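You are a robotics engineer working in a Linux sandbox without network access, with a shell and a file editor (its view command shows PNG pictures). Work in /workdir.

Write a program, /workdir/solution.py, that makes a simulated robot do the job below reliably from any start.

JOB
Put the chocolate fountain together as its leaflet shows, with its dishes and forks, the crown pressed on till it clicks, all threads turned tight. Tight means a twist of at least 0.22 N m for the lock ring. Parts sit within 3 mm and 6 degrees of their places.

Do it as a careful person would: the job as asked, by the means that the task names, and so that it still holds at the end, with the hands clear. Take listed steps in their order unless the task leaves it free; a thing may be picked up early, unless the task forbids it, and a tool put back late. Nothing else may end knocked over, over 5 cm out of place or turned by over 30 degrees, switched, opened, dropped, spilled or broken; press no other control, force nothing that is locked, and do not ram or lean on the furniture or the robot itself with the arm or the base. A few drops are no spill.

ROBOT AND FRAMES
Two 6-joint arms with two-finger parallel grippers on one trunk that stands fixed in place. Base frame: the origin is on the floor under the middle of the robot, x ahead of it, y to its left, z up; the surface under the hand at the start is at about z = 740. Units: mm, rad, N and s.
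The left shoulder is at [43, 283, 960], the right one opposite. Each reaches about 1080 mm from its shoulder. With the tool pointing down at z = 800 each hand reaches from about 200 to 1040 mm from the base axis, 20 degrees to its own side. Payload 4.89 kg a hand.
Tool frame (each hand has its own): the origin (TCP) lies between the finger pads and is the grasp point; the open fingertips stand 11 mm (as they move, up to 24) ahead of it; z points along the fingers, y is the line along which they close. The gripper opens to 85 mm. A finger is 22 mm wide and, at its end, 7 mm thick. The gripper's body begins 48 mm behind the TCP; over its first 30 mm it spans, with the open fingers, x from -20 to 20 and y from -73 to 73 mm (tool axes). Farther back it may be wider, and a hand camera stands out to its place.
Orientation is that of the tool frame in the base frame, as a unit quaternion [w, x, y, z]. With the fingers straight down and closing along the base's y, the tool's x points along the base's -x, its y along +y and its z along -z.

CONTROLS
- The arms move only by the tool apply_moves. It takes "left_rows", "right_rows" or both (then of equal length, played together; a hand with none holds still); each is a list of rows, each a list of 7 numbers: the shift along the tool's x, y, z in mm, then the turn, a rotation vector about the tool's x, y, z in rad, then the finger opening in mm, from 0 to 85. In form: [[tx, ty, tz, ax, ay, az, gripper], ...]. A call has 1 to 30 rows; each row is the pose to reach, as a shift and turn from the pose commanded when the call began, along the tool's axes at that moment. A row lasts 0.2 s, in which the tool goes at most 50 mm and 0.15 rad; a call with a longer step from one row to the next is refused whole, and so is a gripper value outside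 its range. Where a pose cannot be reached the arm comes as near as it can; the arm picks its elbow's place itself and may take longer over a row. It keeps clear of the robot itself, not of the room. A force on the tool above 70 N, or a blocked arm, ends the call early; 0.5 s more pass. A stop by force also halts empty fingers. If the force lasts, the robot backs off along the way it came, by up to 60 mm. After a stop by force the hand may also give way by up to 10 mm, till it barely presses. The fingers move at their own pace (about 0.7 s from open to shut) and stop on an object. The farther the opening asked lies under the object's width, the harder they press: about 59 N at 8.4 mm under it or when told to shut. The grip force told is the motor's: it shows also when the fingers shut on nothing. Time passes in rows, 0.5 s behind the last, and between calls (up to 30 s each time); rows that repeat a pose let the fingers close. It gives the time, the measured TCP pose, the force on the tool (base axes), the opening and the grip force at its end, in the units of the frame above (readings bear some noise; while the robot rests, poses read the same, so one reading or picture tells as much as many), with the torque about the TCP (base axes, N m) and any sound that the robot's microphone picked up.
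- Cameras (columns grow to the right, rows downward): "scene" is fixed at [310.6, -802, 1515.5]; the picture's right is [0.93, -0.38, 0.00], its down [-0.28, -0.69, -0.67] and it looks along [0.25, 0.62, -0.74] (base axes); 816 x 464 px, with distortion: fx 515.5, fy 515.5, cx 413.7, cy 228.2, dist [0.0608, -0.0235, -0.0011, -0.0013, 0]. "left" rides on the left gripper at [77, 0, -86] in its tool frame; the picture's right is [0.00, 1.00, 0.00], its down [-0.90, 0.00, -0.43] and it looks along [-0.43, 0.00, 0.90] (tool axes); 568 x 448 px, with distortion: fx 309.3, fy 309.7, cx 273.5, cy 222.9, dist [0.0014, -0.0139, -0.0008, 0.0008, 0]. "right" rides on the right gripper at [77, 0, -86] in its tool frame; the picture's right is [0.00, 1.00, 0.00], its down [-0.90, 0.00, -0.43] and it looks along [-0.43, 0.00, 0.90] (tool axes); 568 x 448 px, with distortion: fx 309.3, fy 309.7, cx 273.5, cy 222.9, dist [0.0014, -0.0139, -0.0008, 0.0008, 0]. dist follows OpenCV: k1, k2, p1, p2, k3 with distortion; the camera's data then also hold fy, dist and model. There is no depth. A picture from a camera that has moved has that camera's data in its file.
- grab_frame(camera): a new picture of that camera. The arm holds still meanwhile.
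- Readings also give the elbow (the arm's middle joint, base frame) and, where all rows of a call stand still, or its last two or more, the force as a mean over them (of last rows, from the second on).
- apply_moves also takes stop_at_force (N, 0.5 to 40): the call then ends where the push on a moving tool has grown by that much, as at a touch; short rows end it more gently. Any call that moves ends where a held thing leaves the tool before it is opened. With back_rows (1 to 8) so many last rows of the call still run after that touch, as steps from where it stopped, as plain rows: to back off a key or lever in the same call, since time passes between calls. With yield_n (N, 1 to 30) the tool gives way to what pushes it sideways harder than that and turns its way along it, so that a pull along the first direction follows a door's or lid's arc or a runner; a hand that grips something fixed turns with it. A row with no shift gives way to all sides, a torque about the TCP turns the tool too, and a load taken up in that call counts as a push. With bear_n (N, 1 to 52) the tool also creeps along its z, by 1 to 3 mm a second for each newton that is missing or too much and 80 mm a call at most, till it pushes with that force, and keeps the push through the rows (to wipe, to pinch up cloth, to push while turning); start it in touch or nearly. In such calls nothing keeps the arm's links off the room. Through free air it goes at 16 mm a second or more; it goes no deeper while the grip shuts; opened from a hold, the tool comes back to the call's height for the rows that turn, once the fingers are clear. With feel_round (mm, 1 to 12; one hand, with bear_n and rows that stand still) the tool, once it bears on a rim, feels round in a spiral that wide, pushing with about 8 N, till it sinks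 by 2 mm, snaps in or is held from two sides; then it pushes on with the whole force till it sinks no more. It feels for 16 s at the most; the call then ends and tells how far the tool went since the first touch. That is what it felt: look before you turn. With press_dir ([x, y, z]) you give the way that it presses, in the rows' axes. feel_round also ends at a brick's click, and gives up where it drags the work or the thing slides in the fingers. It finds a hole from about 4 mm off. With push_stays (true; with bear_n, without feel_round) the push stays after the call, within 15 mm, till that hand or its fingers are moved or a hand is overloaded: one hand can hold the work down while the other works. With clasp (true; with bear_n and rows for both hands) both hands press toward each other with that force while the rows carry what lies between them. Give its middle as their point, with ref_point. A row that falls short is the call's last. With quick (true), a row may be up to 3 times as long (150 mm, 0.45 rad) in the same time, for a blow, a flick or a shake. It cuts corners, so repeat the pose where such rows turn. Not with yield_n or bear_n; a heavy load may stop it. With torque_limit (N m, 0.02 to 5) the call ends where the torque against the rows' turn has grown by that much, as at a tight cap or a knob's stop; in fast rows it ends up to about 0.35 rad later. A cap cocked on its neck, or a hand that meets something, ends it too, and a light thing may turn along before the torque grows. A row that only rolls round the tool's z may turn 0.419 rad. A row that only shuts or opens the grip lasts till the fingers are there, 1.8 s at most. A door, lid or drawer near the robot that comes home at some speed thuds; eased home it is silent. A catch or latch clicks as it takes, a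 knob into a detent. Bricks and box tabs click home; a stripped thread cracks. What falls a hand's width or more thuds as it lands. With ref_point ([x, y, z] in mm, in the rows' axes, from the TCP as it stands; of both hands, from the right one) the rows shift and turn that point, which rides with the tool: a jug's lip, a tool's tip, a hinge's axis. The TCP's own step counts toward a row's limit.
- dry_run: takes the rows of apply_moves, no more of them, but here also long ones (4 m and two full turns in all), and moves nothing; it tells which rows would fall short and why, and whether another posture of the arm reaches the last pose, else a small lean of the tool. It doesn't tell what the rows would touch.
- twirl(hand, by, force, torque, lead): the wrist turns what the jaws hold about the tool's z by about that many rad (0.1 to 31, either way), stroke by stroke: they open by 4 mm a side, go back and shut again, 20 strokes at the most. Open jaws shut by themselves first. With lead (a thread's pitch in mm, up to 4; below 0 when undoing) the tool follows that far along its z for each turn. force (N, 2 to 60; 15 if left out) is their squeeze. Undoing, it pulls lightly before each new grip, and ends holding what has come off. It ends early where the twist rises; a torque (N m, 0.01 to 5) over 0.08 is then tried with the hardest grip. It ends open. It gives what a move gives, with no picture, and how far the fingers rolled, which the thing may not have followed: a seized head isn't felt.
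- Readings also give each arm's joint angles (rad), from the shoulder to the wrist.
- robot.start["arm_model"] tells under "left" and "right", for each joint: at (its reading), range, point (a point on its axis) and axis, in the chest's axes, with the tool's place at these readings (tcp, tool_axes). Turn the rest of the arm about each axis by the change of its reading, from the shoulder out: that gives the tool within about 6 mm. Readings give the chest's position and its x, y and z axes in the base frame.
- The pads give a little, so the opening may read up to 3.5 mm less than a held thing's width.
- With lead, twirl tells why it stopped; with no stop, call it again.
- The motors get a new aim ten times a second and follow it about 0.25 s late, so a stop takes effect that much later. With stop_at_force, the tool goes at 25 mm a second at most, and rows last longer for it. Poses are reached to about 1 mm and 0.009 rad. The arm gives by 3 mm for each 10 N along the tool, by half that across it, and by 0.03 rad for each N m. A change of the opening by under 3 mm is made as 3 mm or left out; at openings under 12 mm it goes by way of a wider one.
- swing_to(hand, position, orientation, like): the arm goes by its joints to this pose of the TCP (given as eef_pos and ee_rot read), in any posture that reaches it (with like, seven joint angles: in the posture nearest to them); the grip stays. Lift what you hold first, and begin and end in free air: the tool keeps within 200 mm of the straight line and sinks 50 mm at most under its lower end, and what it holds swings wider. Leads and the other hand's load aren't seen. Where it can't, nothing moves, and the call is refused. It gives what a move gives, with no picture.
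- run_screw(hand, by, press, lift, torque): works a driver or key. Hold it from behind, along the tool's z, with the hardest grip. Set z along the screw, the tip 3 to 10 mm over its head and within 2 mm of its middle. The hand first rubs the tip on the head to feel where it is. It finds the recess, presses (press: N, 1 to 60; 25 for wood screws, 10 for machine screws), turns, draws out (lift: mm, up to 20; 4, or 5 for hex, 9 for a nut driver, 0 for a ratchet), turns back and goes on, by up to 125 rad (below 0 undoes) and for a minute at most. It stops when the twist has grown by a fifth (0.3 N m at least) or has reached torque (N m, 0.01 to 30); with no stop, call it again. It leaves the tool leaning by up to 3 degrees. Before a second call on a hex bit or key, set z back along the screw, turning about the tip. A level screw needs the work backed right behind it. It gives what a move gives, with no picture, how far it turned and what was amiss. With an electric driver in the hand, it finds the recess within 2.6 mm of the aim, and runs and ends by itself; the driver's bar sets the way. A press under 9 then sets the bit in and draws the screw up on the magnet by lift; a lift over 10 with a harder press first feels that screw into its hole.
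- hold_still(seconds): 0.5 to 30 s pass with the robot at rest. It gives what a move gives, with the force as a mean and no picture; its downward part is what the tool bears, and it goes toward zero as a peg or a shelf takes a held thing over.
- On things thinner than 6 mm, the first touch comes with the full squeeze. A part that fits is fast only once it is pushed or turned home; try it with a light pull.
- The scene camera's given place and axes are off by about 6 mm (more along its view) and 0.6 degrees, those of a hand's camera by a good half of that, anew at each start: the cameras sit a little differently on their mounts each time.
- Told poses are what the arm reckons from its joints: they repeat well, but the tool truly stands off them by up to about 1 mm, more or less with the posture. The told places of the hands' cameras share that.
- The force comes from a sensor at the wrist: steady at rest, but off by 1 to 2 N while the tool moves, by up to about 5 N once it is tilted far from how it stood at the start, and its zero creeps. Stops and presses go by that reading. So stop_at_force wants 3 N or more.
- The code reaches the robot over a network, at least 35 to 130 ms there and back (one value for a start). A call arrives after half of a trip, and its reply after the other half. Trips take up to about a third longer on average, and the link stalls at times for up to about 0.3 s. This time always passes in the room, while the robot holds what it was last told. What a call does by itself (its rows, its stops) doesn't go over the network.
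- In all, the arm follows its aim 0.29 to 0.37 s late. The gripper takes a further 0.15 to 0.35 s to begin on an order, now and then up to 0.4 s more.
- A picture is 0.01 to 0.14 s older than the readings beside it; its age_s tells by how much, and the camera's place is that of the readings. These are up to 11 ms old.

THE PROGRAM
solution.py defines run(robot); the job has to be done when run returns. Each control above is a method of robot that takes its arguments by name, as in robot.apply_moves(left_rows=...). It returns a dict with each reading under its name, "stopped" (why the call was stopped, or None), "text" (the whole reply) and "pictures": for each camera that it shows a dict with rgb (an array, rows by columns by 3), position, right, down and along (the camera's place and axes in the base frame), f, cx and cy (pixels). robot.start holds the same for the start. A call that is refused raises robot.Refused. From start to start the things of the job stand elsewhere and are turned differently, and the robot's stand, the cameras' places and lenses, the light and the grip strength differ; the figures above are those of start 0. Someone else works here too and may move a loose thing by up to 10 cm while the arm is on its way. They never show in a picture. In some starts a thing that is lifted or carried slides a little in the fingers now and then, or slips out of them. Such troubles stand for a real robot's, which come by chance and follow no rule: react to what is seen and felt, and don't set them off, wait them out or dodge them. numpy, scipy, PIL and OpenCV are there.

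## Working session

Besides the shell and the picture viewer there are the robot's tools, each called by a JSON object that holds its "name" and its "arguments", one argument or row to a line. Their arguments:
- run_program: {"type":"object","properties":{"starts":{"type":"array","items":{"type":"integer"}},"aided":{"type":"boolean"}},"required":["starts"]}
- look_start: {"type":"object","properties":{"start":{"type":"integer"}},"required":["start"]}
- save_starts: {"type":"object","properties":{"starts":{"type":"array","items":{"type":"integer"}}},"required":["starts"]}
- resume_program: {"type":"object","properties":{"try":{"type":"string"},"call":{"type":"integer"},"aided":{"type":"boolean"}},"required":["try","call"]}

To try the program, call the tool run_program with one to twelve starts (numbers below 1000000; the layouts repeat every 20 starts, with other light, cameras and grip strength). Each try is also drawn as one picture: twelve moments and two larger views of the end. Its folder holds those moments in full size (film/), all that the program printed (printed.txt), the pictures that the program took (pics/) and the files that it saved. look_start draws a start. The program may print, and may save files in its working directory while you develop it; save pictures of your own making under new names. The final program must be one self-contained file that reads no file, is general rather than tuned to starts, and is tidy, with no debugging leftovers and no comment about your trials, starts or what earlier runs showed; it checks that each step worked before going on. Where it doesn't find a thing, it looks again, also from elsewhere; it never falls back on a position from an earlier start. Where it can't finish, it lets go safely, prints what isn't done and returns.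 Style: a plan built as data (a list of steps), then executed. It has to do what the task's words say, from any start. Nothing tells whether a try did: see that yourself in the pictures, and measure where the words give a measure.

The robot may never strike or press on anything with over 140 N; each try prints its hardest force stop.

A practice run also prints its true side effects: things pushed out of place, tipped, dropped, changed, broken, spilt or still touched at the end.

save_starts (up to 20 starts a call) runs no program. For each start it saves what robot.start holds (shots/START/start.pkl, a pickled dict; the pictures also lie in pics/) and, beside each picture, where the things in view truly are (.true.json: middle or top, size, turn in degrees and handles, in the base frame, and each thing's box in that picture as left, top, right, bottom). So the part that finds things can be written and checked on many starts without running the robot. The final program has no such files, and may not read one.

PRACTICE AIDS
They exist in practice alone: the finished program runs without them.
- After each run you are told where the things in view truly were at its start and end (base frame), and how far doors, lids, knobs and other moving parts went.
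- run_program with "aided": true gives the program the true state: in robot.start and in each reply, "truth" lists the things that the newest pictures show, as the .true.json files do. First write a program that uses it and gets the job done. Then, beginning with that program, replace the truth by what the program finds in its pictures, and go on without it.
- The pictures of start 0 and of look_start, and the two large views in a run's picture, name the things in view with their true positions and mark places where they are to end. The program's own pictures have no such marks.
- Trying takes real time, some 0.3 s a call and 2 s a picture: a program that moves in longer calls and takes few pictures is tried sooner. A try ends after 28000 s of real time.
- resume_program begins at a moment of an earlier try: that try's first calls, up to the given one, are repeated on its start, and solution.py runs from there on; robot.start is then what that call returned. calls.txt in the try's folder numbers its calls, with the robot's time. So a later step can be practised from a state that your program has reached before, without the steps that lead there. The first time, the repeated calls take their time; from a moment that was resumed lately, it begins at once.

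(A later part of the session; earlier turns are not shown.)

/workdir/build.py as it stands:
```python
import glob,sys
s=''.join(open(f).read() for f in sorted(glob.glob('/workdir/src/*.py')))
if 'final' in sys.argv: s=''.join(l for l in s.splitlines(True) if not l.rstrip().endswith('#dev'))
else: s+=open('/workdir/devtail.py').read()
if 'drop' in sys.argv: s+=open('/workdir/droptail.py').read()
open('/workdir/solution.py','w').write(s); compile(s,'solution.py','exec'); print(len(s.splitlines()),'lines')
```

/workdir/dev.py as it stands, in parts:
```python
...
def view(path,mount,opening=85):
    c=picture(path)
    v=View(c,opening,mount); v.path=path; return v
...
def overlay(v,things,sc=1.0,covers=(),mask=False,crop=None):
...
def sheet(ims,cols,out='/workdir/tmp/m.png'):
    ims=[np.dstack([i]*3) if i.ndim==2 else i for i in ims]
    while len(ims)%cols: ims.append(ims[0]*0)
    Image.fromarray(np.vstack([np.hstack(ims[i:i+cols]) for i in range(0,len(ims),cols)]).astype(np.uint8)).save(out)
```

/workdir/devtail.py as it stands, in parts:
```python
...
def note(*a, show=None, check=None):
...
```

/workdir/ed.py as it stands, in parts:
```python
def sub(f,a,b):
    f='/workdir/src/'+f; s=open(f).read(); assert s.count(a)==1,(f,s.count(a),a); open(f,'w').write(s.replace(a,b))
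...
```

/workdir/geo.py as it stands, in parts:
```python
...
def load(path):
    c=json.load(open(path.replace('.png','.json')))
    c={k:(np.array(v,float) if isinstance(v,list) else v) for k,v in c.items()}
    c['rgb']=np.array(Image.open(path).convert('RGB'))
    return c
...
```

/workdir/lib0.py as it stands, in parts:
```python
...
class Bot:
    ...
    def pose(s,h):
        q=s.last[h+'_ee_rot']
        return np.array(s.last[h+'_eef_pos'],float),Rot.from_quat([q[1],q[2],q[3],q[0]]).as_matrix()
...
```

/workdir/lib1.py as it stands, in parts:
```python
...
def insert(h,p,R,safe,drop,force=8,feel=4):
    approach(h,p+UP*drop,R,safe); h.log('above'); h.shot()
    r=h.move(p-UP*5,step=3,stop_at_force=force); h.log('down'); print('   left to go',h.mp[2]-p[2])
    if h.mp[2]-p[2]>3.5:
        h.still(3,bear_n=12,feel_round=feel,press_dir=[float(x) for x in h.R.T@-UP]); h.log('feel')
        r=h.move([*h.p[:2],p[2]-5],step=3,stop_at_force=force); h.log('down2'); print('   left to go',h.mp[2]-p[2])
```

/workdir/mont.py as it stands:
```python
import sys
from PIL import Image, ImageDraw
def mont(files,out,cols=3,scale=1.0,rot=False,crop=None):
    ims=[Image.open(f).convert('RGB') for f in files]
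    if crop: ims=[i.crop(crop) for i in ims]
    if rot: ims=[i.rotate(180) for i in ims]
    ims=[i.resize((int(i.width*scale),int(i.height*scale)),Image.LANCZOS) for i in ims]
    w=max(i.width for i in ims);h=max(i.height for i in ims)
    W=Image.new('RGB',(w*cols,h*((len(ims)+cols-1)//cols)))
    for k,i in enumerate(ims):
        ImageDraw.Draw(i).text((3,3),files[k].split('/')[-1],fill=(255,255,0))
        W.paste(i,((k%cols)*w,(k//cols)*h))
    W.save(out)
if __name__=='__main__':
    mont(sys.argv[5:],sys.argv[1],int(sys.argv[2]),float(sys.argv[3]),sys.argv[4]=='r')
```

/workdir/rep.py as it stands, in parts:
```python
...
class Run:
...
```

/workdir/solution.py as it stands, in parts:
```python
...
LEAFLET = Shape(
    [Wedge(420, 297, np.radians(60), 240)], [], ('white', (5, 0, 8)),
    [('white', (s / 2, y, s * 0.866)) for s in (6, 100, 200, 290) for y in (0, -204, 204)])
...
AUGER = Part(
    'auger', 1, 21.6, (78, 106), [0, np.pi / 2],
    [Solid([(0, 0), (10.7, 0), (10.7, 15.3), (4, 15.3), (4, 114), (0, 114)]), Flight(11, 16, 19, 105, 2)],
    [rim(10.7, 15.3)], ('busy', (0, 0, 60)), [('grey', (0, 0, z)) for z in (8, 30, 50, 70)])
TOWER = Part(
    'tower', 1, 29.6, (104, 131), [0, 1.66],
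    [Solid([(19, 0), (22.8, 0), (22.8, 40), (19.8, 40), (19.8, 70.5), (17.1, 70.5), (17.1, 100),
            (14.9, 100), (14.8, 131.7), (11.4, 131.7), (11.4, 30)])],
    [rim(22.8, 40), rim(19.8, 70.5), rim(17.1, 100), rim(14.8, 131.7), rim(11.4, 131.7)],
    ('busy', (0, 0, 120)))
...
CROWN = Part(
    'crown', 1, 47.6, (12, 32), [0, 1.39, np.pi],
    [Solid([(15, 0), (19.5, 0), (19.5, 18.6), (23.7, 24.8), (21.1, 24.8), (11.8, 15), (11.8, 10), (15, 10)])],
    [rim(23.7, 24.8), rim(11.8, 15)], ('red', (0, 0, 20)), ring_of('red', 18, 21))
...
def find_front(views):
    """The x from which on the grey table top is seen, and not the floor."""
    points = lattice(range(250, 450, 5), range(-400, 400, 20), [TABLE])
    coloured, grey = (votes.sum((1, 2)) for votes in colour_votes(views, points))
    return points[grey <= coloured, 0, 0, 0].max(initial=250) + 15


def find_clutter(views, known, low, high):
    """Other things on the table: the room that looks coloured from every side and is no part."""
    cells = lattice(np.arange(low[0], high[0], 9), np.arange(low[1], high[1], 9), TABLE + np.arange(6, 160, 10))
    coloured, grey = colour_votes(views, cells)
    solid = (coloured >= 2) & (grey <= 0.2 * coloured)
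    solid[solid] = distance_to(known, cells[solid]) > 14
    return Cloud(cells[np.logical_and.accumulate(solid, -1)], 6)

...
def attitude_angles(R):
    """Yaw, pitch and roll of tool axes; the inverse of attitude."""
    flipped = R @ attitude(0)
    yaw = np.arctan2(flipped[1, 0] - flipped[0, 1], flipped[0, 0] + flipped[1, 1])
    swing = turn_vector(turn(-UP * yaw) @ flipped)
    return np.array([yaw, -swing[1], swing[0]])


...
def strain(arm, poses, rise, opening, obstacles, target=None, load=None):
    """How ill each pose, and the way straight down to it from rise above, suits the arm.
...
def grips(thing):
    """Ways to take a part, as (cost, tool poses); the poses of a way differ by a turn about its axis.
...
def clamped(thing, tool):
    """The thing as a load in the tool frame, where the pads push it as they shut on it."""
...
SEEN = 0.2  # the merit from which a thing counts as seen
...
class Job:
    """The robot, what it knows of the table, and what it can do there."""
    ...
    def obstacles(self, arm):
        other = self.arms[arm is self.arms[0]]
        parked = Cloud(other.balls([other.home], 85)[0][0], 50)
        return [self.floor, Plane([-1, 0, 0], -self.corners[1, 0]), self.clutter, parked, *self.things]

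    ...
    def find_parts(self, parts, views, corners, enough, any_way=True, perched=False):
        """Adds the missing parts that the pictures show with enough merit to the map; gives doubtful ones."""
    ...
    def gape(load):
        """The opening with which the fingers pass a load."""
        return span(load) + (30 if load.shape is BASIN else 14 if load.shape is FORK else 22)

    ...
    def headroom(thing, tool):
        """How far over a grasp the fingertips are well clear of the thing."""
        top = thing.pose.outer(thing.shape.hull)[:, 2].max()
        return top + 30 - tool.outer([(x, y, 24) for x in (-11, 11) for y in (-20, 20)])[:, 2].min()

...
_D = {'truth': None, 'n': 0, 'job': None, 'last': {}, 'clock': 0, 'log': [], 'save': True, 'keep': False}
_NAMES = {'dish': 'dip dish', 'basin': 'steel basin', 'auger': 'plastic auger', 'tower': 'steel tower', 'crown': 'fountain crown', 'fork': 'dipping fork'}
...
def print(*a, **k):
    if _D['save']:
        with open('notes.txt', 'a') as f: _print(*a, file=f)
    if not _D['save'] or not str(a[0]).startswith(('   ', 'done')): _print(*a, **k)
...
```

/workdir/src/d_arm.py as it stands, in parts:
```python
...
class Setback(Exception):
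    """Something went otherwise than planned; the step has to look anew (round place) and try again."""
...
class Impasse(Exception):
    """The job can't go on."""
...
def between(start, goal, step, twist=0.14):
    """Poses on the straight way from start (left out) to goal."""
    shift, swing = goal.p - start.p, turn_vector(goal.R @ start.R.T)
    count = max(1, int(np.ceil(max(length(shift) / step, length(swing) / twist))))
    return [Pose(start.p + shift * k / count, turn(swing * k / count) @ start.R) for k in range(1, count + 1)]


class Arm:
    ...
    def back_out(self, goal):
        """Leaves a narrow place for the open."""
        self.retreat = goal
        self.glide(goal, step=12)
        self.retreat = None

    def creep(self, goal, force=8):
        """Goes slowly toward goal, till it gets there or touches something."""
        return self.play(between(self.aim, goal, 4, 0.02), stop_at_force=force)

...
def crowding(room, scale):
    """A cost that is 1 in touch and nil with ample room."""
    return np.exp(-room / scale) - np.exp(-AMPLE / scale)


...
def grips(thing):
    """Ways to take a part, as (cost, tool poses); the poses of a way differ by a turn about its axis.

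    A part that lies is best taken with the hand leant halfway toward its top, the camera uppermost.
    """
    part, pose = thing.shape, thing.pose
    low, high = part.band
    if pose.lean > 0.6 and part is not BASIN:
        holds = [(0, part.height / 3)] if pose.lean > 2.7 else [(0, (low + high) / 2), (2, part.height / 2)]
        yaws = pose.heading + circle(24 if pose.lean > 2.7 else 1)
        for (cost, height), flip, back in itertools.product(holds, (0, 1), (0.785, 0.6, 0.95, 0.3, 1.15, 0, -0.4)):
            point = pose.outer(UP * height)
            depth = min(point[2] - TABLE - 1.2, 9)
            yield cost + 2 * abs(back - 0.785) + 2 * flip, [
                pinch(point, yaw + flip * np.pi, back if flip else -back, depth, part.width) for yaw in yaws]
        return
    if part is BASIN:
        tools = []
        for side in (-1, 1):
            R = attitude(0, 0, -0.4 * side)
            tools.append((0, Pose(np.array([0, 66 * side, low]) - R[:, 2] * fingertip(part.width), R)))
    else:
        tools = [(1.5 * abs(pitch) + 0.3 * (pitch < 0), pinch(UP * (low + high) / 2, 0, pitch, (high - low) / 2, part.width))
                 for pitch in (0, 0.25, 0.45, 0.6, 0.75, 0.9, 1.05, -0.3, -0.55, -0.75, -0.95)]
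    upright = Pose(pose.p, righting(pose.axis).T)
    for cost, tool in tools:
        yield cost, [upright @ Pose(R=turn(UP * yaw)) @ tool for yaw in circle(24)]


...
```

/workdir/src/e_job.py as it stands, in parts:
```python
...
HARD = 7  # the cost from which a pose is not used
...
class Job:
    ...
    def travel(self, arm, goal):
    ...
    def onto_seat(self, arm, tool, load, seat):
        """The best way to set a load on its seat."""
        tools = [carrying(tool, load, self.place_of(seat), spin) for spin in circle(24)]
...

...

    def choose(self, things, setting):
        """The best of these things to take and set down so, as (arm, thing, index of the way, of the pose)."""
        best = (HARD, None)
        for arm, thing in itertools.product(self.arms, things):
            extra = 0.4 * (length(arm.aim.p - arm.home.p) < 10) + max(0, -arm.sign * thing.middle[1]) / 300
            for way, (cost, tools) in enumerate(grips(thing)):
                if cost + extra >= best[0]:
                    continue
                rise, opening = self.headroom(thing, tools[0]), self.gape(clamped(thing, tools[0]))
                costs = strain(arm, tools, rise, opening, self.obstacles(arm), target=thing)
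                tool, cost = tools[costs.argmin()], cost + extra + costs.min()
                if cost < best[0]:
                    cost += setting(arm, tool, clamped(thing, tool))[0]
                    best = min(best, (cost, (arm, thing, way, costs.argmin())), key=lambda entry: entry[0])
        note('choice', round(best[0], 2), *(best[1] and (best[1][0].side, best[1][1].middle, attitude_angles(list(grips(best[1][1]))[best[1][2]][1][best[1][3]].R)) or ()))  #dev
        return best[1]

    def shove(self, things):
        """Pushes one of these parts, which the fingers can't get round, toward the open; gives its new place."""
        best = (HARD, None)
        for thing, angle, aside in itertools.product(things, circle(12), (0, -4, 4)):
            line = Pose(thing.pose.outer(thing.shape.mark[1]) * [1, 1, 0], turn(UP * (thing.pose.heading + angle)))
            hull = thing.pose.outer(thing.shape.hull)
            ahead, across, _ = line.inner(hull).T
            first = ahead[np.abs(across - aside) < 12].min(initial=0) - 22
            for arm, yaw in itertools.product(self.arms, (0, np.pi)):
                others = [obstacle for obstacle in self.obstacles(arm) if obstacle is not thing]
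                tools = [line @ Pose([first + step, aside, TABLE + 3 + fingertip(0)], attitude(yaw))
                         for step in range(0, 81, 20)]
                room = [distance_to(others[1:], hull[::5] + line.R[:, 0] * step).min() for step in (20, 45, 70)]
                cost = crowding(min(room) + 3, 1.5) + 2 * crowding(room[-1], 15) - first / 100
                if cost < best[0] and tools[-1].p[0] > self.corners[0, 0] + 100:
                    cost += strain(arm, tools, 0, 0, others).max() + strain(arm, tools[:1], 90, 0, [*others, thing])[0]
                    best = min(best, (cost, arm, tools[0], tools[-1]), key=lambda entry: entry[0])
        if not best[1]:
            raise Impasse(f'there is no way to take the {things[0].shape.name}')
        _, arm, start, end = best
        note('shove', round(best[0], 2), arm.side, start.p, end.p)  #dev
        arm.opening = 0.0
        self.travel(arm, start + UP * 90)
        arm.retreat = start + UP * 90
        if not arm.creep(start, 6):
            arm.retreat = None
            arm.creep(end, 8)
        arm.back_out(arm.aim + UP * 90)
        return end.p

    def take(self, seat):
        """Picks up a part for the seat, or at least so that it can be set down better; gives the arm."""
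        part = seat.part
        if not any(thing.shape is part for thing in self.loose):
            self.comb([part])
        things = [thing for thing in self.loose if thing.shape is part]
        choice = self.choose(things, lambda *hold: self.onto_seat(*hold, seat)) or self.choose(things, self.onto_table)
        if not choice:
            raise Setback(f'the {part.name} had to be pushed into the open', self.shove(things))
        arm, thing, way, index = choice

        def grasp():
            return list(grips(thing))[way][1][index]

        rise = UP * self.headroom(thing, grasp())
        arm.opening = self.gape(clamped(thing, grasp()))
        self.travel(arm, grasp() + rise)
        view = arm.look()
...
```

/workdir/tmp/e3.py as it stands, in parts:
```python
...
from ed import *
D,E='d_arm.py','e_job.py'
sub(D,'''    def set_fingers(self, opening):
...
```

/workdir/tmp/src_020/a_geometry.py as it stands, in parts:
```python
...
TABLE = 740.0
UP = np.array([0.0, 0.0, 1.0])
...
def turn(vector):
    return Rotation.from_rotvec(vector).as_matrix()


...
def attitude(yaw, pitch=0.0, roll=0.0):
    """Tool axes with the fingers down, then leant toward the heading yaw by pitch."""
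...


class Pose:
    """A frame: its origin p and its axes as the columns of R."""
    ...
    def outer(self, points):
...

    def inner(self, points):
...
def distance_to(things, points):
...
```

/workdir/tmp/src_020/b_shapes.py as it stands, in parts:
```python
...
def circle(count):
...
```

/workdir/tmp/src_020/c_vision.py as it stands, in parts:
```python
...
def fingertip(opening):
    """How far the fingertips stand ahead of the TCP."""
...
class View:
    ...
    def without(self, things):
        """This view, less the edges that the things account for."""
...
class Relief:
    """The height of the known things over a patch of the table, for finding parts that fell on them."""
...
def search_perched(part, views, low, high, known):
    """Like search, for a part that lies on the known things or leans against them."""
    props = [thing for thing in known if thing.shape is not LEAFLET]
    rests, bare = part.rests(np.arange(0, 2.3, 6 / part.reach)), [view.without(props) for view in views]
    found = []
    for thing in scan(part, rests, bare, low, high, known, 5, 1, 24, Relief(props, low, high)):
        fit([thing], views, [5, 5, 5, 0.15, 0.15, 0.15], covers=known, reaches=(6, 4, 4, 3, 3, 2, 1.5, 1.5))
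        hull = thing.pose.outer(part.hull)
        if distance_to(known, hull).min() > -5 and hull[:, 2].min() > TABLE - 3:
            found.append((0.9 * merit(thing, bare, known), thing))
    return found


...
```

```bash
cd /workdir && cat rep.py py; python3 mont.py tmp/m1.png 2 0.8 n $(ls runs/022_start310/film/11*) $(ls runs/022_start312/film/11*) $(ls runs/022_start314/film/11*) $(ls runs/022_start304/film/11*)
```

```text
# replay helpers: views and states of an earlier run
from dev import *
import dev, pickle
KIND={p.name:p for p in PARTS}; KIND.update(base=BASE,leaflet=LEAFLET)
class Run:
    def __init__(s,d):
        s.d=glob.glob('/workdir/runs/*'+d)[-1] if not d.startswith('/') else d; s.log=pickle.load(open(s.d+'/log.pkl','rb'))
        s.files=[f for f in sorted(glob.glob(s.d+'/pics/*.png'),key=lambda f:int(os.path.basename(f).split('_')[0])) if '/000_' not in f]
    def view(s,n,late=True):
        e=s.log[n-1]; c=picture(s.files[n-1]); m=Mount(Pose(*e['tool']).inverse()@told_pose(c))
        m.pose=Pose(*([x for x in s.log if x['side']==e['side']][-1] if late else e)['mount']); v=View(c,e['width'],m); v.n=n; dev._D['truth']=e['truth']; return v
    def things(s,n): return [Thing(KIND[k],Pose(p,R)) for k,p,R in s.log[n-1]['things']]
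    def held(s,n):
        h=s.log[n-1]['held']; return h and Thing(KIND[h[0]],Pose(h[1],h[2]))
#!/bin/bash
PYTHONPATH=/workdir:$PYTHONPATH exec python3 "$@"
```

View /workdir/tmp/m1.png

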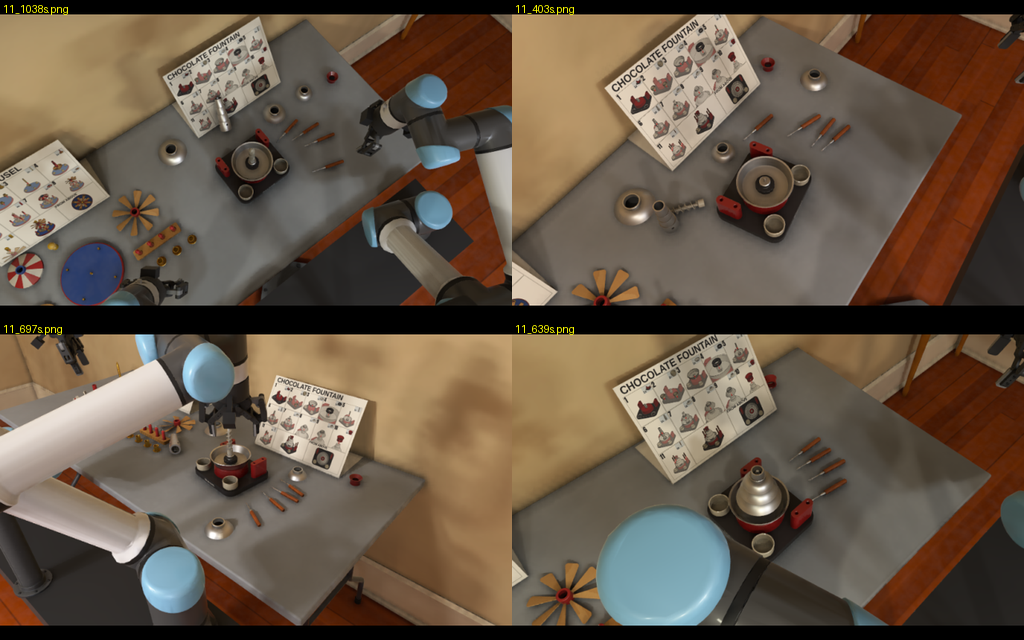

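```bash
cd /workdir && python3 build.py && cat dev.py | head -40; cat > tmp/offjob.py <<'EOF'
from rep import *
import solution as S
def offjob(name, n=None):
    r=Run(name); start=pickle.load(open(glob.glob('/workdir/shots/*/start.pkl')[0],'rb'))
    class R: pass
    rb=R(); rb.start=start; rb.Refused=RuntimeError
    job=Job(rb); n=n or len(r.log)
    things=r.things(n)
    job.base=things[0]; job.leaflets=[t for t in things if t.shape is LEAFLET]
    k=things.index(job.leaflets[0]); job.fitted={i:t for i,t in enumerate(things[1:k])}; job.loose=things[k+len(job.leaflets):]
    views=[r.view(i) for i in range(1,17)]
    job.corners[:,0]=find_front(views), min(t.pose.p[0] for t in job.leaflets)+195
    job.clutter=find_clutter(views, r.things(17), *job.corners); job.surveyed=True
    return r,job
def truthing(r,name,n=None):
    for e in r.log[::-1]:
        for t in e['truth'] or []:
            if t['name']==name: return t
EOF
cat > tmp/t31.py <<'EOF'
from offjob import *
import dev; dev._D['save']=False
for name,part in (('022_start312',AUGER),('022_start314',TOWER),('022_start304',CROWN)):
    r,job=offjob(name)
    if not any(t.shape is part for t in job.loose):
        n=len(r.log); views=[r.view(i) for i in range(n-2,n+1)]
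        t=truthing(r,dev._NAMES[part.name]); c=np.array(t['centre'][:2])
        job.find_parts([part],views,c+[[-70],[70]],SEEN)
    thing=[t for t in job.loose if t.shape is part][0]
    print(name, thing.middle, 'heading',thing.pose.heading, 'leaflets',[t.pose.p for t in job.leaflets])
    for arm in job.arms:
        for cost,tools in grips(thing):
            rise,op=job.headroom(thing,tools[0]),job.gape(clamped(thing,tools[0]))
            each=[strain(arm,tools,rise,op,[o],target=thing).min() for o in job.obstacles(arm)]
            free=strain(arm,tools,rise,op,[]).min()
            if np.isfinite(free): print('  ',arm.side,round(cost,1),attitude_angles(tools[0].R),round(free,1),[(getattr(getattr(o,'shape',o),'name',type(getattr(o,'shape',o)).__name__),round(e-free,1)) for o,e in zip(job.obstacles(arm),each) if e-free>0.5])
EOF
cd tmp && ../py t31.py
```

```text
1844 lines
# offline helpers
import json,glob,sys,time,os
import numpy as np, cv2
from PIL import Image
np.set_printoptions(precision=2,suppress=True,linewidth=200)
exec(''.join(open(f).read() for f in sorted(glob.glob('/workdir/src/*.py')))+open('/workdir/devtail.py').read())
_D['save']=False; _D['keep']=True
_c,_s=np.cos(0.444),np.sin(0.444)
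NOM=Pose([76.8,0,-85.5],np.array([[0,1,0],[-_c,0,-_s],[-_s,0,_c]]).T)
def picture(path):
    c=json.load(open(path.replace('.png','.json'))); c['rgb']=np.array(Image.open(path).convert('RGB')); return c
def view(path,mount,opening=85):
    c=picture(path)
    v=View(c,opening,mount); v.path=path; return v
def survey(s):
    d=glob.glob('/workdir/runs/0[01][09]_start%d'%(100+s))[0]
    F=[f for f in sorted(glob.glob(d+'/pics/*.png')) if '000_' not in f]
    M={'left':Mount(NOM),'right':Mount(NOM)}
    V=[view(f,M['left' if 'left' in f else 'right']) for f in F]
    T={}
    for tag,w,tr in json.load(open(d+'/seen.json')):
        for t in tr or []: T[(t['name'],tuple(t['centre']))]=t
    return V,list(T.values()),M
def overlay(v,things,sc=1.0,covers=(),mask=False,crop=None):
    im=v.rgb.astype(np.uint8).copy()
    if mask: im[v.free_depth<500]=im[v.free_depth<500]//2+np.array([0,0,70],np.uint8)
    im=cv2.resize(im,None,fx=sc,fy=sc,interpolation=cv2.INTER_CUBIC); c=None
    for t in things:
        P,_,_=v.edges_of(t,[x for x in covers if x is not t])
        for p in v.project(P): cv2.circle(im,tuple(np.round(((p+.5)*sc-.5)*4).astype(int)),2,(0,255,0),-1,cv2.LINE_AA,2)
    if crop:
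        m=(v.project(things[0].middle[None])[0]+.5)*sc; im=cv2.getRectSubPix(im,(crop,crop),(float(m[0]),float(m[1])))
    return im[::-1,::-1]
def sheet(ims,cols,out='/workdir/tmp/m.png'):
    ims=[np.dstack([i]*3) if i.ndim==2 else i for i in ims]
    while len(ims)%cols: ims.append(ims[0]*0)
    Image.fromarray(np.vstack([np.hstack(ims[i:i+cols]) for i in range(0,len(ims),cols)]).astype(np.uint8)).save(out)Traceback (most recent call last):
  File "/workdir/tmp/t31.py", line 9, in <module>
    thing=[t for t in job.loose if t.shape is part][0]
          ~~~~~~~~~~~~~~~~~~~~~~~~~~~~~~~~~~~~~~~~~^^^
IndexError: list index out of range
```

```bash
cd /workdir/tmp && sed -i 's/views=\[r.view(i) for i in range(n-2,n+1)\]/views=[r.view(i) for i in range(n-1,n+1)]/; s/job.find_parts(\[part\],views,c+\[\[-70\],\[70\]\],SEEN)/print(t,n); job.find_parts([part],views,c+[[-70],[70]],0.1)/' t31.py && ../py t31.py; tail -8 ../runs/022_start312/notes.txt | cut -c1-200
```

```text
{'name': 'plastic auger', 'centre': [844.0, 198.0, 751.0], 'size': [22.0, 22.0, 114.0], 'yaw': -36.0, 'tilt': 90, 'foot_top_z': [737.0, 765.0]} 44
    found auger 0.18 [854.5 210.5 751. ] 1.57 | err [10.5 12.5 -0. ] tilt 90 90.0
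022_start312 [854.5 210.5 751. ] heading -2.2152453643375782 leaflets [array([954.1, -79.1, 740. ]), array([949.7, 754.9, 740. ])]
   left 0.0 [-2.2 -0.8 -0. ] 0.1 [('Shape', 7.9), ('basin', 6.4)]
   left 0.4 [-2.2 -0.6 -0. ] 0.1 [('Shape', 3.3), ('basin', 1.2)]
   left 0.3 [-2.2 -0.9 -0. ] 0.3 [('Shape', inf), ('basin', inf)]
   left 1.0 [-2.2 -0.3 -0. ] 0.1 [('tower', 7.0)]
   left 0.7 [-2.2 -1.2  0. ] 1.3 [('Plane', inf), ('Shape', inf), ('dish', inf), ('basin', inf), ('lock ring', inf)]
   left 1.6 [-2.2 -0.   0. ] 0.1 [('tower', inf)]
   left 2.4 [-2.2  0.4  0. ] 0.3 [('tower', inf)]
   left 2.0 [0.9 0.8 0. ] 0.1 [('Plane', 1.8), ('Shape', inf), ('basin', inf)]
   left 2.4 [0.9 0.6 0. ] 0.0 [('Shape', inf), ('basin', inf)]
   left 2.3 [0.9 0.9 0. ] 0.3 [('Plane', inf), ('Shape', inf), ('basin', inf)]
   left 3.0 [0.9 0.3 0. ] 0.0 [('Shape', 0.9), ('basin', inf)]
   left 2.7 [0.9 1.2 0. ] 1.2 [('Plane', inf), ('Shape', inf), ('dish', inf), ('basin', inf), ('lock ring', inf)]
   left 3.6 [ 0.9 -0.   0. ] 0.1 [('tower', 7.1)]
   left 4.4 [ 0.9 -0.4 -0. ] 0.2 [('tower', inf)]
   left 2.0 [-2.2 -0.8 -0. ] 0.1 [('Shape', 4.4), ('tower', inf)]
   left 2.4 [-2.2 -0.6 -0. ] 0.1 [('Shape', 2.4), ('tower', inf)]
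   left 2.3 [-2.2 -0.9 -0. ] 0.3 [('Shape', inf), ('basin', inf), ('lock ring', 0.6), ('tower', inf)]
   left 3.0 [-2.2 -0.3 -0. ] 0.1 [('tower', inf)]
   left 2.7 [-2.2 -1.2  0. ] 1.1 [('Plane', inf), ('Shape', inf), ('dish', inf), ('basin', inf), ('lock ring', inf), ('tower', inf)]
   left 3.6 [-2.2 -0.   0. ] 0.2 [('tower', inf)]
   left 4.4 [-2.2  0.4  0. ] 0.5 [('tower', inf)]
   left 4.0 [0.9 0.8 0. ] 0.1 [('Plane', 1.8), ('Shape', inf), ('basin', 2.2), ('tower', inf)]
   left 4.4 [0.9 0.6 0. ] 0.0 [('Shape', 5.5), ('basin', 0.6), ('tower', inf)]
   left 4.3 [0.9 0.9 0. ] 0.2 [('Plane', inf), ('Shape', inf), ('basin', inf), ('lock ring', 0.6), ('tower', inf)]
   left 5.0 [0.9 0.3 0. ] 0.0 [('Shape', 4.1), ('tower', inf)]
   left 4.7 [0.9 1.2 0. ] 1.0 [('Plane', inf), ('Shape', inf), ('dish', inf), ('basin', inf), ('lock ring', inf), ('tower', inf)]
   left 5.6 [ 0.9 -0.   0. ] 0.1 [('tower', inf)]
   left 6.4 [ 0.9 -0.4 -0. ] 0.3 [('tower', inf)]
   right 0.0 [-2.2 -0.8 -0. ] 0.8 [('Shape', 7.9), ('basin', inf), ('lock ring', 1.9)]
   right 0.4 [-2.2 -0.6 -0. ] 0.8 [('Shape', 3.3), ('basin', 1.2)]
   right 0.3 [-2.2 -0.9 -0. ] 0.9 [('Shape', inf), ('dish', inf), ('basin', inf), ('lock ring', inf)]
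   right 1.0 [-2.2 -0.3 -0. ] 2.0 [('tower', 6.9)]
   right 2.0 [0.9 0.8 0. ] 0.1 [('Plane', 1.8), ('Shape', inf), ('basin', inf), ('lock ring', 1.9)]
   right 2.4 [0.9 0.6 0. ] 0.2 [('Shape', inf), ('basin', inf)]
   right 2.3 [0.9 0.9 0. ] 0.1 [('Plane', inf), ('Shape', inf), ('dish', inf), ('basin', inf), ('lock ring', inf)]
   right 3.0 [0.9 0.3 0. ] 1.4 [('Shape', 0.8), ('basin', inf)]
   right 2.7 [0.9 1.2 0. ] 0.1 [('Plane', inf), ('Shape', inf), ('dish', inf), ('basin', inf), ('lock ring', inf), ('fork', 1.2), ('fork', 0.6)]
   right 2.0 [-2.2 -0.8 -0. ] 1.0 [('Shape', inf), ('basin', inf), ('lock ring', inf), ('tower', inf)]
   right 2.4 [-2.2 -0.6 -0. ] 1.2 [('Shape', 2.4), ('tower', inf)]
   right 2.3 [-2.2 -0.9 -0. ] 1.1 [('Shape', inf), ('dish', 1.4), ('basin', inf), ('lock ring', inf), ('tower', inf)]
   right 4.0 [0.9 0.8 0. ] 0.3 [('Plane', 1.8), ('Shape', inf), ('basin', inf), ('lock ring', inf), ('tower', inf)]
   right 4.4 [0.9 0.6 0. ] 0.6 [('Shape', 5.5), ('basin', 0.5), ('tower', inf)]
   right 4.3 [0.9 0.9 0. ] 0.2 [('Plane', inf), ('Shape', inf), ('dish', 1.4), ('basin', inf), ('lock ring', inf), ('tower', inf)]
   right 4.7 [0.9 1.2 0. ] 0.3 [('Plane', inf), ('Shape', inf), ('dish', inf), ('basin', inf), ('lock ring', inf), ('fork', 1.1), ('tower', inf)]
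{'name': 'steel tower', 'centre': [648.0, 351.0, 760.0], 'size': [46.0, 46.0, 132.0], 'yaw': -31.0, 'tilt': 95, 'foot_top_z': [722.0, 797.0]} 77
    found tower 0.28 [648.1 350.4 760.5] 1.66 | err [ 0.1 -0.6  0.5] tilt 95 95.1
022_start314 [648.1 350.4 760.5] heading 0.9491808228642918 leaflets [array([ 891.2, -108.4,  740. ]), array([897.2, 751.5, 740. ])]
   left 0.0 [ 0.9 -0.8 -0. ] 0.0 [('Cloud', 271.2)]
   left 0.4 [ 0.9 -0.6 -0. ] 0.0 [('Cloud', 67.9)]
   left 0.3 [ 0.9 -0.9 -0. ] 0.0 [('Cloud', 136.5)]
   left 1.0 [ 0.9 -0.3  0. ] 0.0 [('Cloud', 32.2)]
   left 0.7 [ 0.9 -1.2 -0. ] 0.0 [('Plane', 4.6), ('Cloud', 236.7)]
   left 1.6 [ 0.9 -0.   0. ] 0.0 [('Cloud', 35.6)]
   left 2.4 [0.9 0.4 0. ] 0.0 [('Cloud', 40.7)]
   left 2.0 [-2.2  0.8 -0. ] 0.5 [('Plane', 0.8), ('Cloud', 271.2)]
   left 2.4 [-2.2  0.6 -0. ] 0.4 [('Cloud', 75.6)]
   left 2.3 [-2.2  0.9 -0. ] 0.7 [('Plane', inf), ('Cloud', 233.1)]
   left 3.0 [-2.2  0.3  0. ] 0.3 [('Cloud', 32.2)]
   left 2.7 [-2.2  1.2 -0. ] 1.1 [('Plane', inf), ('Cloud', 336.6)]
   left 3.6 [-2.2 -0.   0. ] 0.2 [('Cloud', 35.6)]
   left 4.4 [-2.2 -0.4  0. ] 0.2 [('Cloud', 40.7)]
   left 2.0 [ 0.9 -0.8 -0. ] 0.0 [('Cloud', 79.4)]
   left 2.4 [ 0.9 -0.6 -0. ] 0.0 [('Cloud', 31.0)]
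   left 2.3 [ 0.9 -0.9 -0. ] 0.0 [('Cloud', 205.3)]
   left 3.0 [ 0.9 -0.3  0. ] 0.0 [('Cloud', 22.0)]
   left 2.7 [ 0.9 -1.2 -0. ] 0.0 [('Plane', 2.3), ('Cloud', 606.0)]
   left 3.6 [ 0.9 -0.   0. ] 0.0 [('Cloud', 7.4)]
   left 4.4 [0.9 0.4 0. ] 0.0 [('Cloud', 1.5)]
   left 4.0 [-2.2  0.8 -0. ] 0.5 [('Cloud', 62.5)]
   left 4.4 [-2.2  0.6 -0. ] 0.3 [('Cloud', 72.8)]
   left 4.3 [-2.2  0.9 -0. ] 0.6 [('Plane', inf), ('Cloud', 205.3)]
   left 5.0 [-2.2  0.3  0. ] 0.2 [('Cloud', 29.7)]
   left 4.7 [-2.2  1.2 -0. ] 1.0 [('Plane', inf), ('Cloud', 606.0)]
   left 5.6 [-2.2 -0.   0. ] 0.2 [('Cloud', 7.4)]
   left 6.4 [-2.2 -0.4  0. ] 0.1 [('Cloud', 1.5)]
   right 4.4 [0.9 0.4 0. ] 0.4 [('Cloud', 1.5)]
{'name': 'fountain crown', 'centre': [954.0, -297.0, 761.0], 'size': [48.0, 48.0, 25.0], 'yaw': -129.0, 'tilt': 80, 'foot_top_z': [727.0, 796.0]} 75
    found crown 0.44 [ 953.9 -297.9  761.4] 1.39 | err [-0.1 -0.9  0.4] tilt 80 79.6
022_start304 [ 953.9 -297.9  761.4] heading -0.5703185428045384 leaflets [array([849.8, -31. , 740. ])]
   right 1.6 [-0.6 -0.   0. ] 1.8 [('Shape', 5.8)]
   right 2.4 [-0.6  0.4 -0. ] 0.1 [('Shape', inf)]
   right 3.6 [ 2.6 -0.   0. ] 2.1 [('Plane', inf), ('Shape', 5.8)]
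   right 4.4 [ 2.6 -0.4 -0. ] 0.4 [('Shape', inf)]
   right 3.6 [-0.6 -0.   0. ] 1.4 [('Shape', inf)]
   right 4.4 [-0.6  0.4 -0. ] 0.1 [('Shape', inf)]
   right 5.6 [ 2.6 -0.   0. ] 1.7 [('Plane', inf), ('Shape', inf)]
   right 6.4 [ 2.6 -0.4 -0. ] 0.4 [('Shape', inf)]
  the auger slipped out of the fingers
    LANDED auger [([844.0, 198.0, 751.0], 90)] #41
    TOOLDIFF [ 1.2  1.5 -0.4]
    TOOLDIFF [1.4 0.2 0.1]
    found auger 0.29 [845.7 198.5 751. ] 1.57 | err [ 1.7  0.5 -0. ] tilt 90 90.0
    choice 7
    choice 7
Stopped: there is no way to take the auger. Not done: auger onto the drive pin; tower over the auger; large tier onto the tower; medium tier onto the tower; small tier onto the tower; crown onto the t
```

```bash
cd /workdir && cat > tmp/e4.py <<'EOF'
import sys; sys.path.insert(0,'/workdir')
from ed import *
C,D,E='c_vision.py','d_arm.py','e_job.py'
sub(C,'''    props = [thing for thing in known if thing.shape is not LEAFLET]
    rests, bare = part.rests(np.arange(0, 2.3, 6 / part.reach)), [view.without(props) for view in views]
''','''    rests, bare = part.rests(np.arange(0, 2.3, 6 / part.reach)), [view.without(known) for view in views]
''')
sub(C,"Relief(props, low, high)","Relief(known, low, high)")
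sub(D,'''        holds = [(0, part.height / 3)] if pose.lean > 2.7 else [(0, (low + high) / 2), (2, part.height / 2)]
        yaws = pose.heading + circle(24 if pose.lean > 2.7 else 1)
''','''        holds, yaws = [(0, (low + high) / 2), (2, part.height / 2)], [pose.heading]
        if pose.lean > 2.7:
            holds, yaws = [(0, part.height / 3)], pose.heading + circle(24)
        elif part in (AUGER, TOWER):
            holds.append((2.5, 18))
''')
sub(E,'''    def choose(self, things, setting):
        """The best of these things to take and set down so, as (arm, thing, index of the way, of the pose)."""
        best = (HARD, None)
''','''    def choose(self, things, setting, limit=HARD):
        """The best of these things to take and set down so, as (arm, thing, index of the way, of the pose)."""
        best = (limit, None)
''')
between(E,"    def shove(self, things):","    def take(self, seat):",'''    def shove(self, things):
        """Pushes one of these parts, which the fingers can't get round, toward the open, if there is a way to."""
        best = (HARD, None)
        for thing, angle, aside in itertools.product(things, circle(12), (0, -4, 4)):
            line = Pose(thing.pose.outer(thing.shape.mark[1]) * [1, 1, 0], turn(UP * (thing.pose.heading + angle)))
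            hull = thing.pose.outer(thing.shape.hull)
            ahead, across, _ = line.inner(hull).T
            first = ahead[np.abs(across - aside) < 12].min(initial=0) - 22
            for arm, yaw in itertools.product(self.arms, (0, np.pi)):
                others = [obstacle for obstacle in self.obstacles(arm) if obstacle is not thing]
                tools = [line @ Pose([first + step, aside, TABLE + 3 + fingertip(0)], attitude(yaw))
                         for step in range(0, 81, 20)]
                room = [distance_to(others[1:], hull[::5] + line.R[:, 0] * step).min() for step in (20, 45, 70)]
                cost = crowding(min(room) + 3, 1.5) + 2 * crowding(room[-1], 15) - first / 100
                if cost < best[0] and tools[-1].p[0] > self.corners[0, 0] + 100:
                    cost += strain(arm, tools, 0, 0, others).max() + strain(arm, tools[:1], 90, 0, [*others, thing])[0]
                    best = min(best, (cost, (arm, tools[0], tools[-1])), key=lambda entry: entry[0])
        if best[1]:
            arm, start, end = best[1]
            note('shove', round(best[0], 2), arm.side, start.p, end.p)  #dev
            arm.opening = 0.0
            self.travel(arm, start + UP * 90)
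            arm.retreat = start + UP * 90
            if not arm.creep(start, 6):
                arm.retreat = None
                arm.creep(end, 8)
            arm.back_out(arm.aim + UP * 90)
            raise Setback(f'the {things[0].shape.name} had to be pushed into the open', end.p)

''')
sub(E,'''        choice = self.choose(things, lambda *hold: self.onto_seat(*hold, seat)) or self.choose(things, self.onto_table)
        if not choice:
            raise Setback(f'the {part.name} had to be pushed into the open', self.shove(things))
''','''        choice = (self.choose(things, lambda *hold: self.onto_seat(*hold, seat)) or self.choose(things, self.onto_table)
                  or self.shove(things) or self.choose(things, self.onto_table, 2 * HARD))
        if not choice:
            raise Impasse(f'there is no way to take the {part.name}')
''')
EOF
python3 tmp/e4.py && python3 build.py && cat > tmp/t32.py <<'EOF'
from offjob import *
import dev; dev._D['save']=False
for name,part in (('022_start312',AUGER),('022_start314',TOWER),('022_start304',CROWN)):
    r,job=offjob(name)
    n=len(r.log); views=[r.view(i) for i in range(n-1,n+1)]
    t=truthing(r,dev._NAMES[part.name]); c=np.array(t['centre'][:2])
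    job.find_parts([part],views,c+[[-30],[30]],0.1)
    things=[t for t in job.loose if t.shape is part]
    job.choose(things,job.onto_table); job.choose(things,job.onto_table,14)
r,job=offjob('022_start310',47)
for ns in ((46,47,48,49),):
    views=[r.view(i) for i in ns]; t0=time.time()
    f=search_perched(TOWER,views,np.array([500.,-330]),np.array([940.,110]),job.things)
    print(time.time()-t0,[(round(s,2),t.middle,round(t.pose.lean,2)) for s,t in sorted(f,key=lambda e:-e[0])[:5]])
sheet([overlay(v,[max(f,key=lambda e:e[0])[1]]) for v in views],2)
EOF
cd tmp && ../py t32.py
```

```text
1846 lines
    found auger 0.18 [854.5 210.5 751. ] 1.57 | err [10.5 12.5 -0. ] tilt 90 90.0
    choice 5.59 left [854.5 210.5 751. ] [-2.2 -0.6  0. ]
    choice 5.59 left [854.5 210.5 751. ] [-2.2 -0.6  0. ]
    choice 7
    choice 14
    found crown 0.44 [ 953.9 -297.9  761.4] 1.39 | err [-0.1 -0.9  0.4] tilt 80 79.6
    choice 7
    choice 11.36 right [ 953.9 -297.9  761.4] [-0.6 -0.   0. ]
109.23142099380493 [(0.25, array([ 802.5, -130.9,  803. ]), 0.74), (0.13, array([ 888.9, -243. ,  925.4]), 1.65), (0.1, array([ 607.9, -294.4,  778.2]), 1.48), (0.09, array([895.2, -31.2, 950. ]), 1.69), (0.08, array([ 748.8, -144.6,  806.5]), 0.48)]
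```

```bash
cd /workdir && python3 build.py drop
```

```text
1881 lines
```

{"name": "run_program", "arguments": {
  "starts": [310,312,314,304],
  "aided": true
}}

```text
start 310: the program ran to its end; ended at 804 s after 314 calls; force stops 0; side effects: none; picture: runs/023_start310/film.png
truly, at the start (base frame, mm): fountain base middle [566.0, -103.0, 794.0], turned -89.0 degrees; dip dish middle [348.0, -206.0, 757.0], turned 18.0 degrees; dip dish middle [603.0, -481.0, 757.0], turned 175.0 degrees; steel basin middle [548.0, 113.0, 756.0], turned -87.0 degrees; plastic auger middle [671.0, 47.0, 797.0], turned -91.0 degrees; steel tower middle [724.0, -111.0, 806.0], turned -103.0 degrees; large tier middle [811.0, 108.0, 757.0], turned -21.0 degrees; medium tier middle [706.0, -317.0, 756.0], turned -81.0 degrees; small tier middle [708.0, -472.0, 755.0], turned -94.0 degrees; dipping fork middle [398.0, -343.0, 746.0], turned 165.0 degrees; dipping fork middle [504.0, -389.0, 746.0], turned 169.0 degrees; dipping fork middle [565.0, -365.0, 746.0], turned 179.0 degrees; dipping fork middle [612.0, -308.0, 746.0], turned -166.0 degrees; lock ring middle [498.0, -567.0, 747.0], turned 166.0 degrees; fountain crown middle [689.0, -608.0, 752.0], turned -41.0 degrees; short red candle middle [546.0, 266.0, 771.0], turned -90.0 degrees
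truly, at the end (base frame, mm): fountain base middle [566.0, -104.0, 794.0], turned -89.0 degrees; dip dish middle [500.0, -189.0, 773.0], turned 48.0 degrees; dip dish middle [496.0, -22.0, 773.0], turned 160.0 degrees; steel basin middle [566.0, -104.0, 818.0], turned -81.0 degrees; plastic auger middle [566.0, -103.0, 891.0], turned -95.0 degrees; steel tower middle [566.0, -103.0, 885.0], turned 37.0 degrees; large tier middle [566.0, -102.0, 858.0], turned -21.0 degrees; medium tier middle [566.0, -103.0, 889.0], turned -66.0 degrees; small tier middle [566.0, -103.0, 918.0], turned -92.0 degrees; dipping fork middle [606.0, -197.0, 834.0], turned 28.0 degrees; dipping fork middle [648.0, -196.0, 834.0], turned 32.0 degrees; dipping fork middle [601.0, -8.0, 834.0], turned -32.0 degrees; dipping fork middle [643.0, -7.0, 834.0], turned -17.0 degrees; fountain crown middle [566.0, -103.0, 953.0], turned -48.0 degrees
  the auger slipped out of the fingers
  the tower slipped out of the fingers
  the crown slipped out of the fingers

start 312: the program ran to its end; ended at 1614 s after 473 calls; force stops 0; side effects: none; picture: runs/023_start312/film.png
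truly, at the start (base frame, mm): fountain base middle [688.0, 32.0, 794.0], turned -80.0 degrees; dip dish middle [634.0, -479.0, 757.0], turned 97.0 degrees; dip dish middle [701.0, -393.0, 757.0], turned 25.0 degrees; steel basin middle [720.0, 272.0, 756.0], turned -89.0 degrees; plastic auger middle [856.0, 191.0, 797.0], turned -87.0 degrees; steel tower middle [844.0, 254.0, 806.0], turned -106.0 degrees; large tier middle [964.0, 271.0, 757.0], turned -21.0 degrees; medium tier middle [812.0, -413.0, 756.0], turned -16.0 degrees; small tier middle [876.0, -8.0, 755.0], turned 78.0 degrees; dipping fork middle [627.0, -250.0, 746.0], turned 172.0 degrees; dipping fork middle [669.0, -244.0, 746.0], turned -179.0 degrees; dipping fork middle [845.0, -141.0, 746.0], turned 175.0 degrees; dipping fork middle [731.0, -232.0, 746.0], turned 165.0 degrees; lock ring middle [557.0, -157.0, 747.0], turned -129.0 degrees; fountain crown middle [972.0, -367.0, 752.0], turned -158.0 degrees; candle cup middle [628.0, 383.0, 753.0], turned 0.0 degrees
truly, at the end (base frame, mm): fountain base middle [688.0, 32.0, 794.0], turned -80.0 degrees; dip dish middle [636.0, -62.0, 773.0], turned -158.0 degrees; dip dish middle [606.0, 101.0, 773.0], turned 10.0 degrees; steel basin middle [688.0, 31.0, 818.0], turned -91.0 degrees; plastic auger middle [688.0, 32.0, 891.0], turned -103.0 degrees; steel tower middle [835.0, 340.0, 761.0], turned 120.0 degrees; large tier middle [964.0, 271.0, 757.0], turned -21.0 degrees; medium tier middle [812.0, -413.0, 756.0], turned -16.0 degrees; small tier middle [876.0, -8.0, 755.0], turned 78.0 degrees; dipping fork middle [627.0, -250.0, 746.0], turned 172.0 degrees; dipping fork middle [669.0, -244.0, 746.0], turned -179.0 degrees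; dipping fork middle [845.0, -141.0, 746.0], turned 175.0 degrees; dipping fork middle [731.0, -232.0, 746.0], turned 165.0 degrees; lock ring middle [688.0, 32.0, 812.0], turned -120.0 degrees; fountain crown middle [972.0, -367.0, 752.0], turned -158.0 degrees
  the auger slipped out of the fingers
  the tower slipped out of the fingers
  there is no free place to look from
  there is no free place to look from
  there is no free place to look from
  there is no free place to look from
  there is no free place to look from
  there is no free place to look from
  there is no free place to look from
  there is no free place to look from
  there is no free place to look from
Stopped: there is no free place to look from. Not done: tower over the auger; large tier onto the tower; medium tier onto the tower; small tier onto the tower; crown onto the tower; crown pressed till it clicks; fork 1 into its holder; fork 2 into its holder; fork 3 into its holder; fork 4 into its holder; all looked over

start 314: the program ran to its end; ended at 867 s after 324 calls; force stops 0; side effects: none; picture: runs/023_start314/film.png
truly, at the start (base frame, mm): fountain base middle [651.0, 13.0, 794.0], turned -98.0 degrees; dip dish middle [804.0, -302.0, 757.0], turned -73.0 degrees; dip dish middle [586.0, -454.0, 757.0], turned -30.0 degrees; steel basin middle [601.0, 248.0, 756.0], turned -89.0 degrees; plastic auger middle [758.0, 231.0, 797.0], turned -52.0 degrees; steel tower middle [839.0, 211.0, 806.0], turned 39.0 degrees; large tier middle [866.0, 318.0, 757.0], turned -90.0 degrees; medium tier middle [402.0, -171.0, 756.0], turned 22.0 degrees; small tier middle [810.0, -186.0, 755.0], turned -16.0 degrees; dipping fork middle [524.0, -207.0, 746.0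], turned 154.0 degrees; dipping fork middle [621.0, -215.0, 746.0], turned 167.0 degrees; dipping fork middle [679.0, -221.0, 746.0], turned 178.0 degrees; dipping fork middle [728.0, -217.0, 746.0], turned 169.0 degrees; lock ring middle [773.0, -410.0, 747.0], turned -80.0 degrees; fountain crown middle [908.0, -380.0, 752.0], turned -16.0 degrees; candle cup middle [578.0, 383.0, 753.0], turned 0.0 degrees
truly, at the end (base frame, mm): fountain base middle [651.0, 13.0, 794.0], turned -98.0 degrees; dip dish middle [572.0, -59.0, 773.0], turned -43.0 degrees; dip dish middle [595.0, 105.0, 773.0], turned -60.0 degrees; steel basin middle [651.0, 12.0, 818.0], turned -90.0 degrees; plastic auger middle [651.0, 13.0, 891.0], turned -40.0 degrees; steel tower middle [651.0, 13.0, 885.0], turned -97.0 degrees; large tier middle [651.0, 13.0, 858.0], turned -90.0 degrees; medium tier middle [650.0, 13.0, 889.0], turned 67.0 degrees; small tier middle [651.0, 13.0, 918.0], turned -16.0 degrees; dipping fork middle [702.0, 101.0, 834.0], turned -30.0 degrees; dipping fork middle [675.0, -85.0, 834.0], turned 27.0 degrees; dipping fork middle [716.0, -91.0, 834.0], turned 17.0 degrees; lock ring middle [651.0, 13.0, 812.0], turned -54.0 degrees; fountain crown middle [651.0, 13.0, 953.0], turned -1.0 degrees
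  the auger slipped out of the fingers
  the tower slipped out of the fingers
  the crown slipped out of the fingers

start 304: the program ran to its end; ended at 1049 s after 315 calls; force stops 0; side effects: none; picture: runs/023_start304/film.png
truly, at the start (base frame, mm): fountain base middle [594.0, 63.0, 794.0], turned -177.0 degrees; dip dish middle [473.0, -414.0, 757.0], turned 176.0 degrees; dip dish middle [759.0, -300.0, 757.0], turned -96.0 degrees; steel basin middle [534.0, 308.0, 756.0], turned -5.0 degrees; plastic auger middle [802.0, 170.0, 797.0], turned -85.0 degrees; steel tower middle [880.0, 262.0, 806.0], turned -176.0 degrees; large tier middle [767.0, 319.0, 757.0], turned -107.0 degrees; medium tier middle [759.0, -188.0, 756.0], turned -76.0 degrees; small tier middle [608.0, -320.0, 755.0], turned -165.0 degrees; dipping fork middle [523.0, -127.0, 746.0], turned 173.0 degrees; dipping fork middle [574.0, -177.0, 746.0], turned 172.0 degrees; dipping fork middle [629.0, -177.0, 746.0], turned 175.0 degrees; dipping fork middle [673.0, -184.0, 746.0], turned -178.0 degrees; lock ring middle [805.0, -376.0, 747.0], turned -1.0 degrees; fountain crown middle [951.0, -291.0, 752.0], turned -168.0 degrees; short red candle middle [596.0, 466.0, 771.0], turned -90.0 degrees
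truly, at the end (base frame, mm): fountain base middle [594.0, 63.0, 794.0], turned -177.0 degrees; dip dish middle [507.0, 126.0, 773.0], turned 162.0 degrees; dip dish middle [673.0, 135.0, 773.0], turned -66.0 degrees; steel basin middle [593.0, 63.0, 818.0], turned 0.0 degrees; plastic auger middle [593.0, 63.0, 891.0], turned -105.0 degrees; steel tower middle [987.0, 195.0, 761.0], turned -118.0 degrees; large tier middle [767.0, 319.0, 757.0], turned -107.0 degrees; medium tier middle [759.0, -188.0, 756.0], turned -76.0 degrees; small tier middle [608.0, -320.0, 755.0], turned -165.0 degrees; dipping fork middle [523.0, -127.0, 746.0], turned 173.0 degrees; dipping fork middle [574.0, -177.0, 746.0], turned 172.0 degrees; dipping fork middle [629.0, -177.0, 746.0], turned 175.0 degrees; dipping fork middle [673.0, -184.0, 746.0], turned -178.0 degrees; lock ring middle [594.0, 63.0, 812.0], turned 6.0 degrees; fountain crown middle [951.0, -291.0, 752.0], turned -168.0 degrees
  the auger slipped out of the fingers
  the tower slipped out of the fingers
Stopped: the tower is nowhere to be seen. Not done: tower over the auger; large tier onto the tower; medium tier onto the tower; small tier onto the tower; crown onto the tower; crown pressed till it clicks; fork 1 into its holder; fork 2 into its holder; fork 3 into its holder; fork 4 into its holder; all looked over
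```

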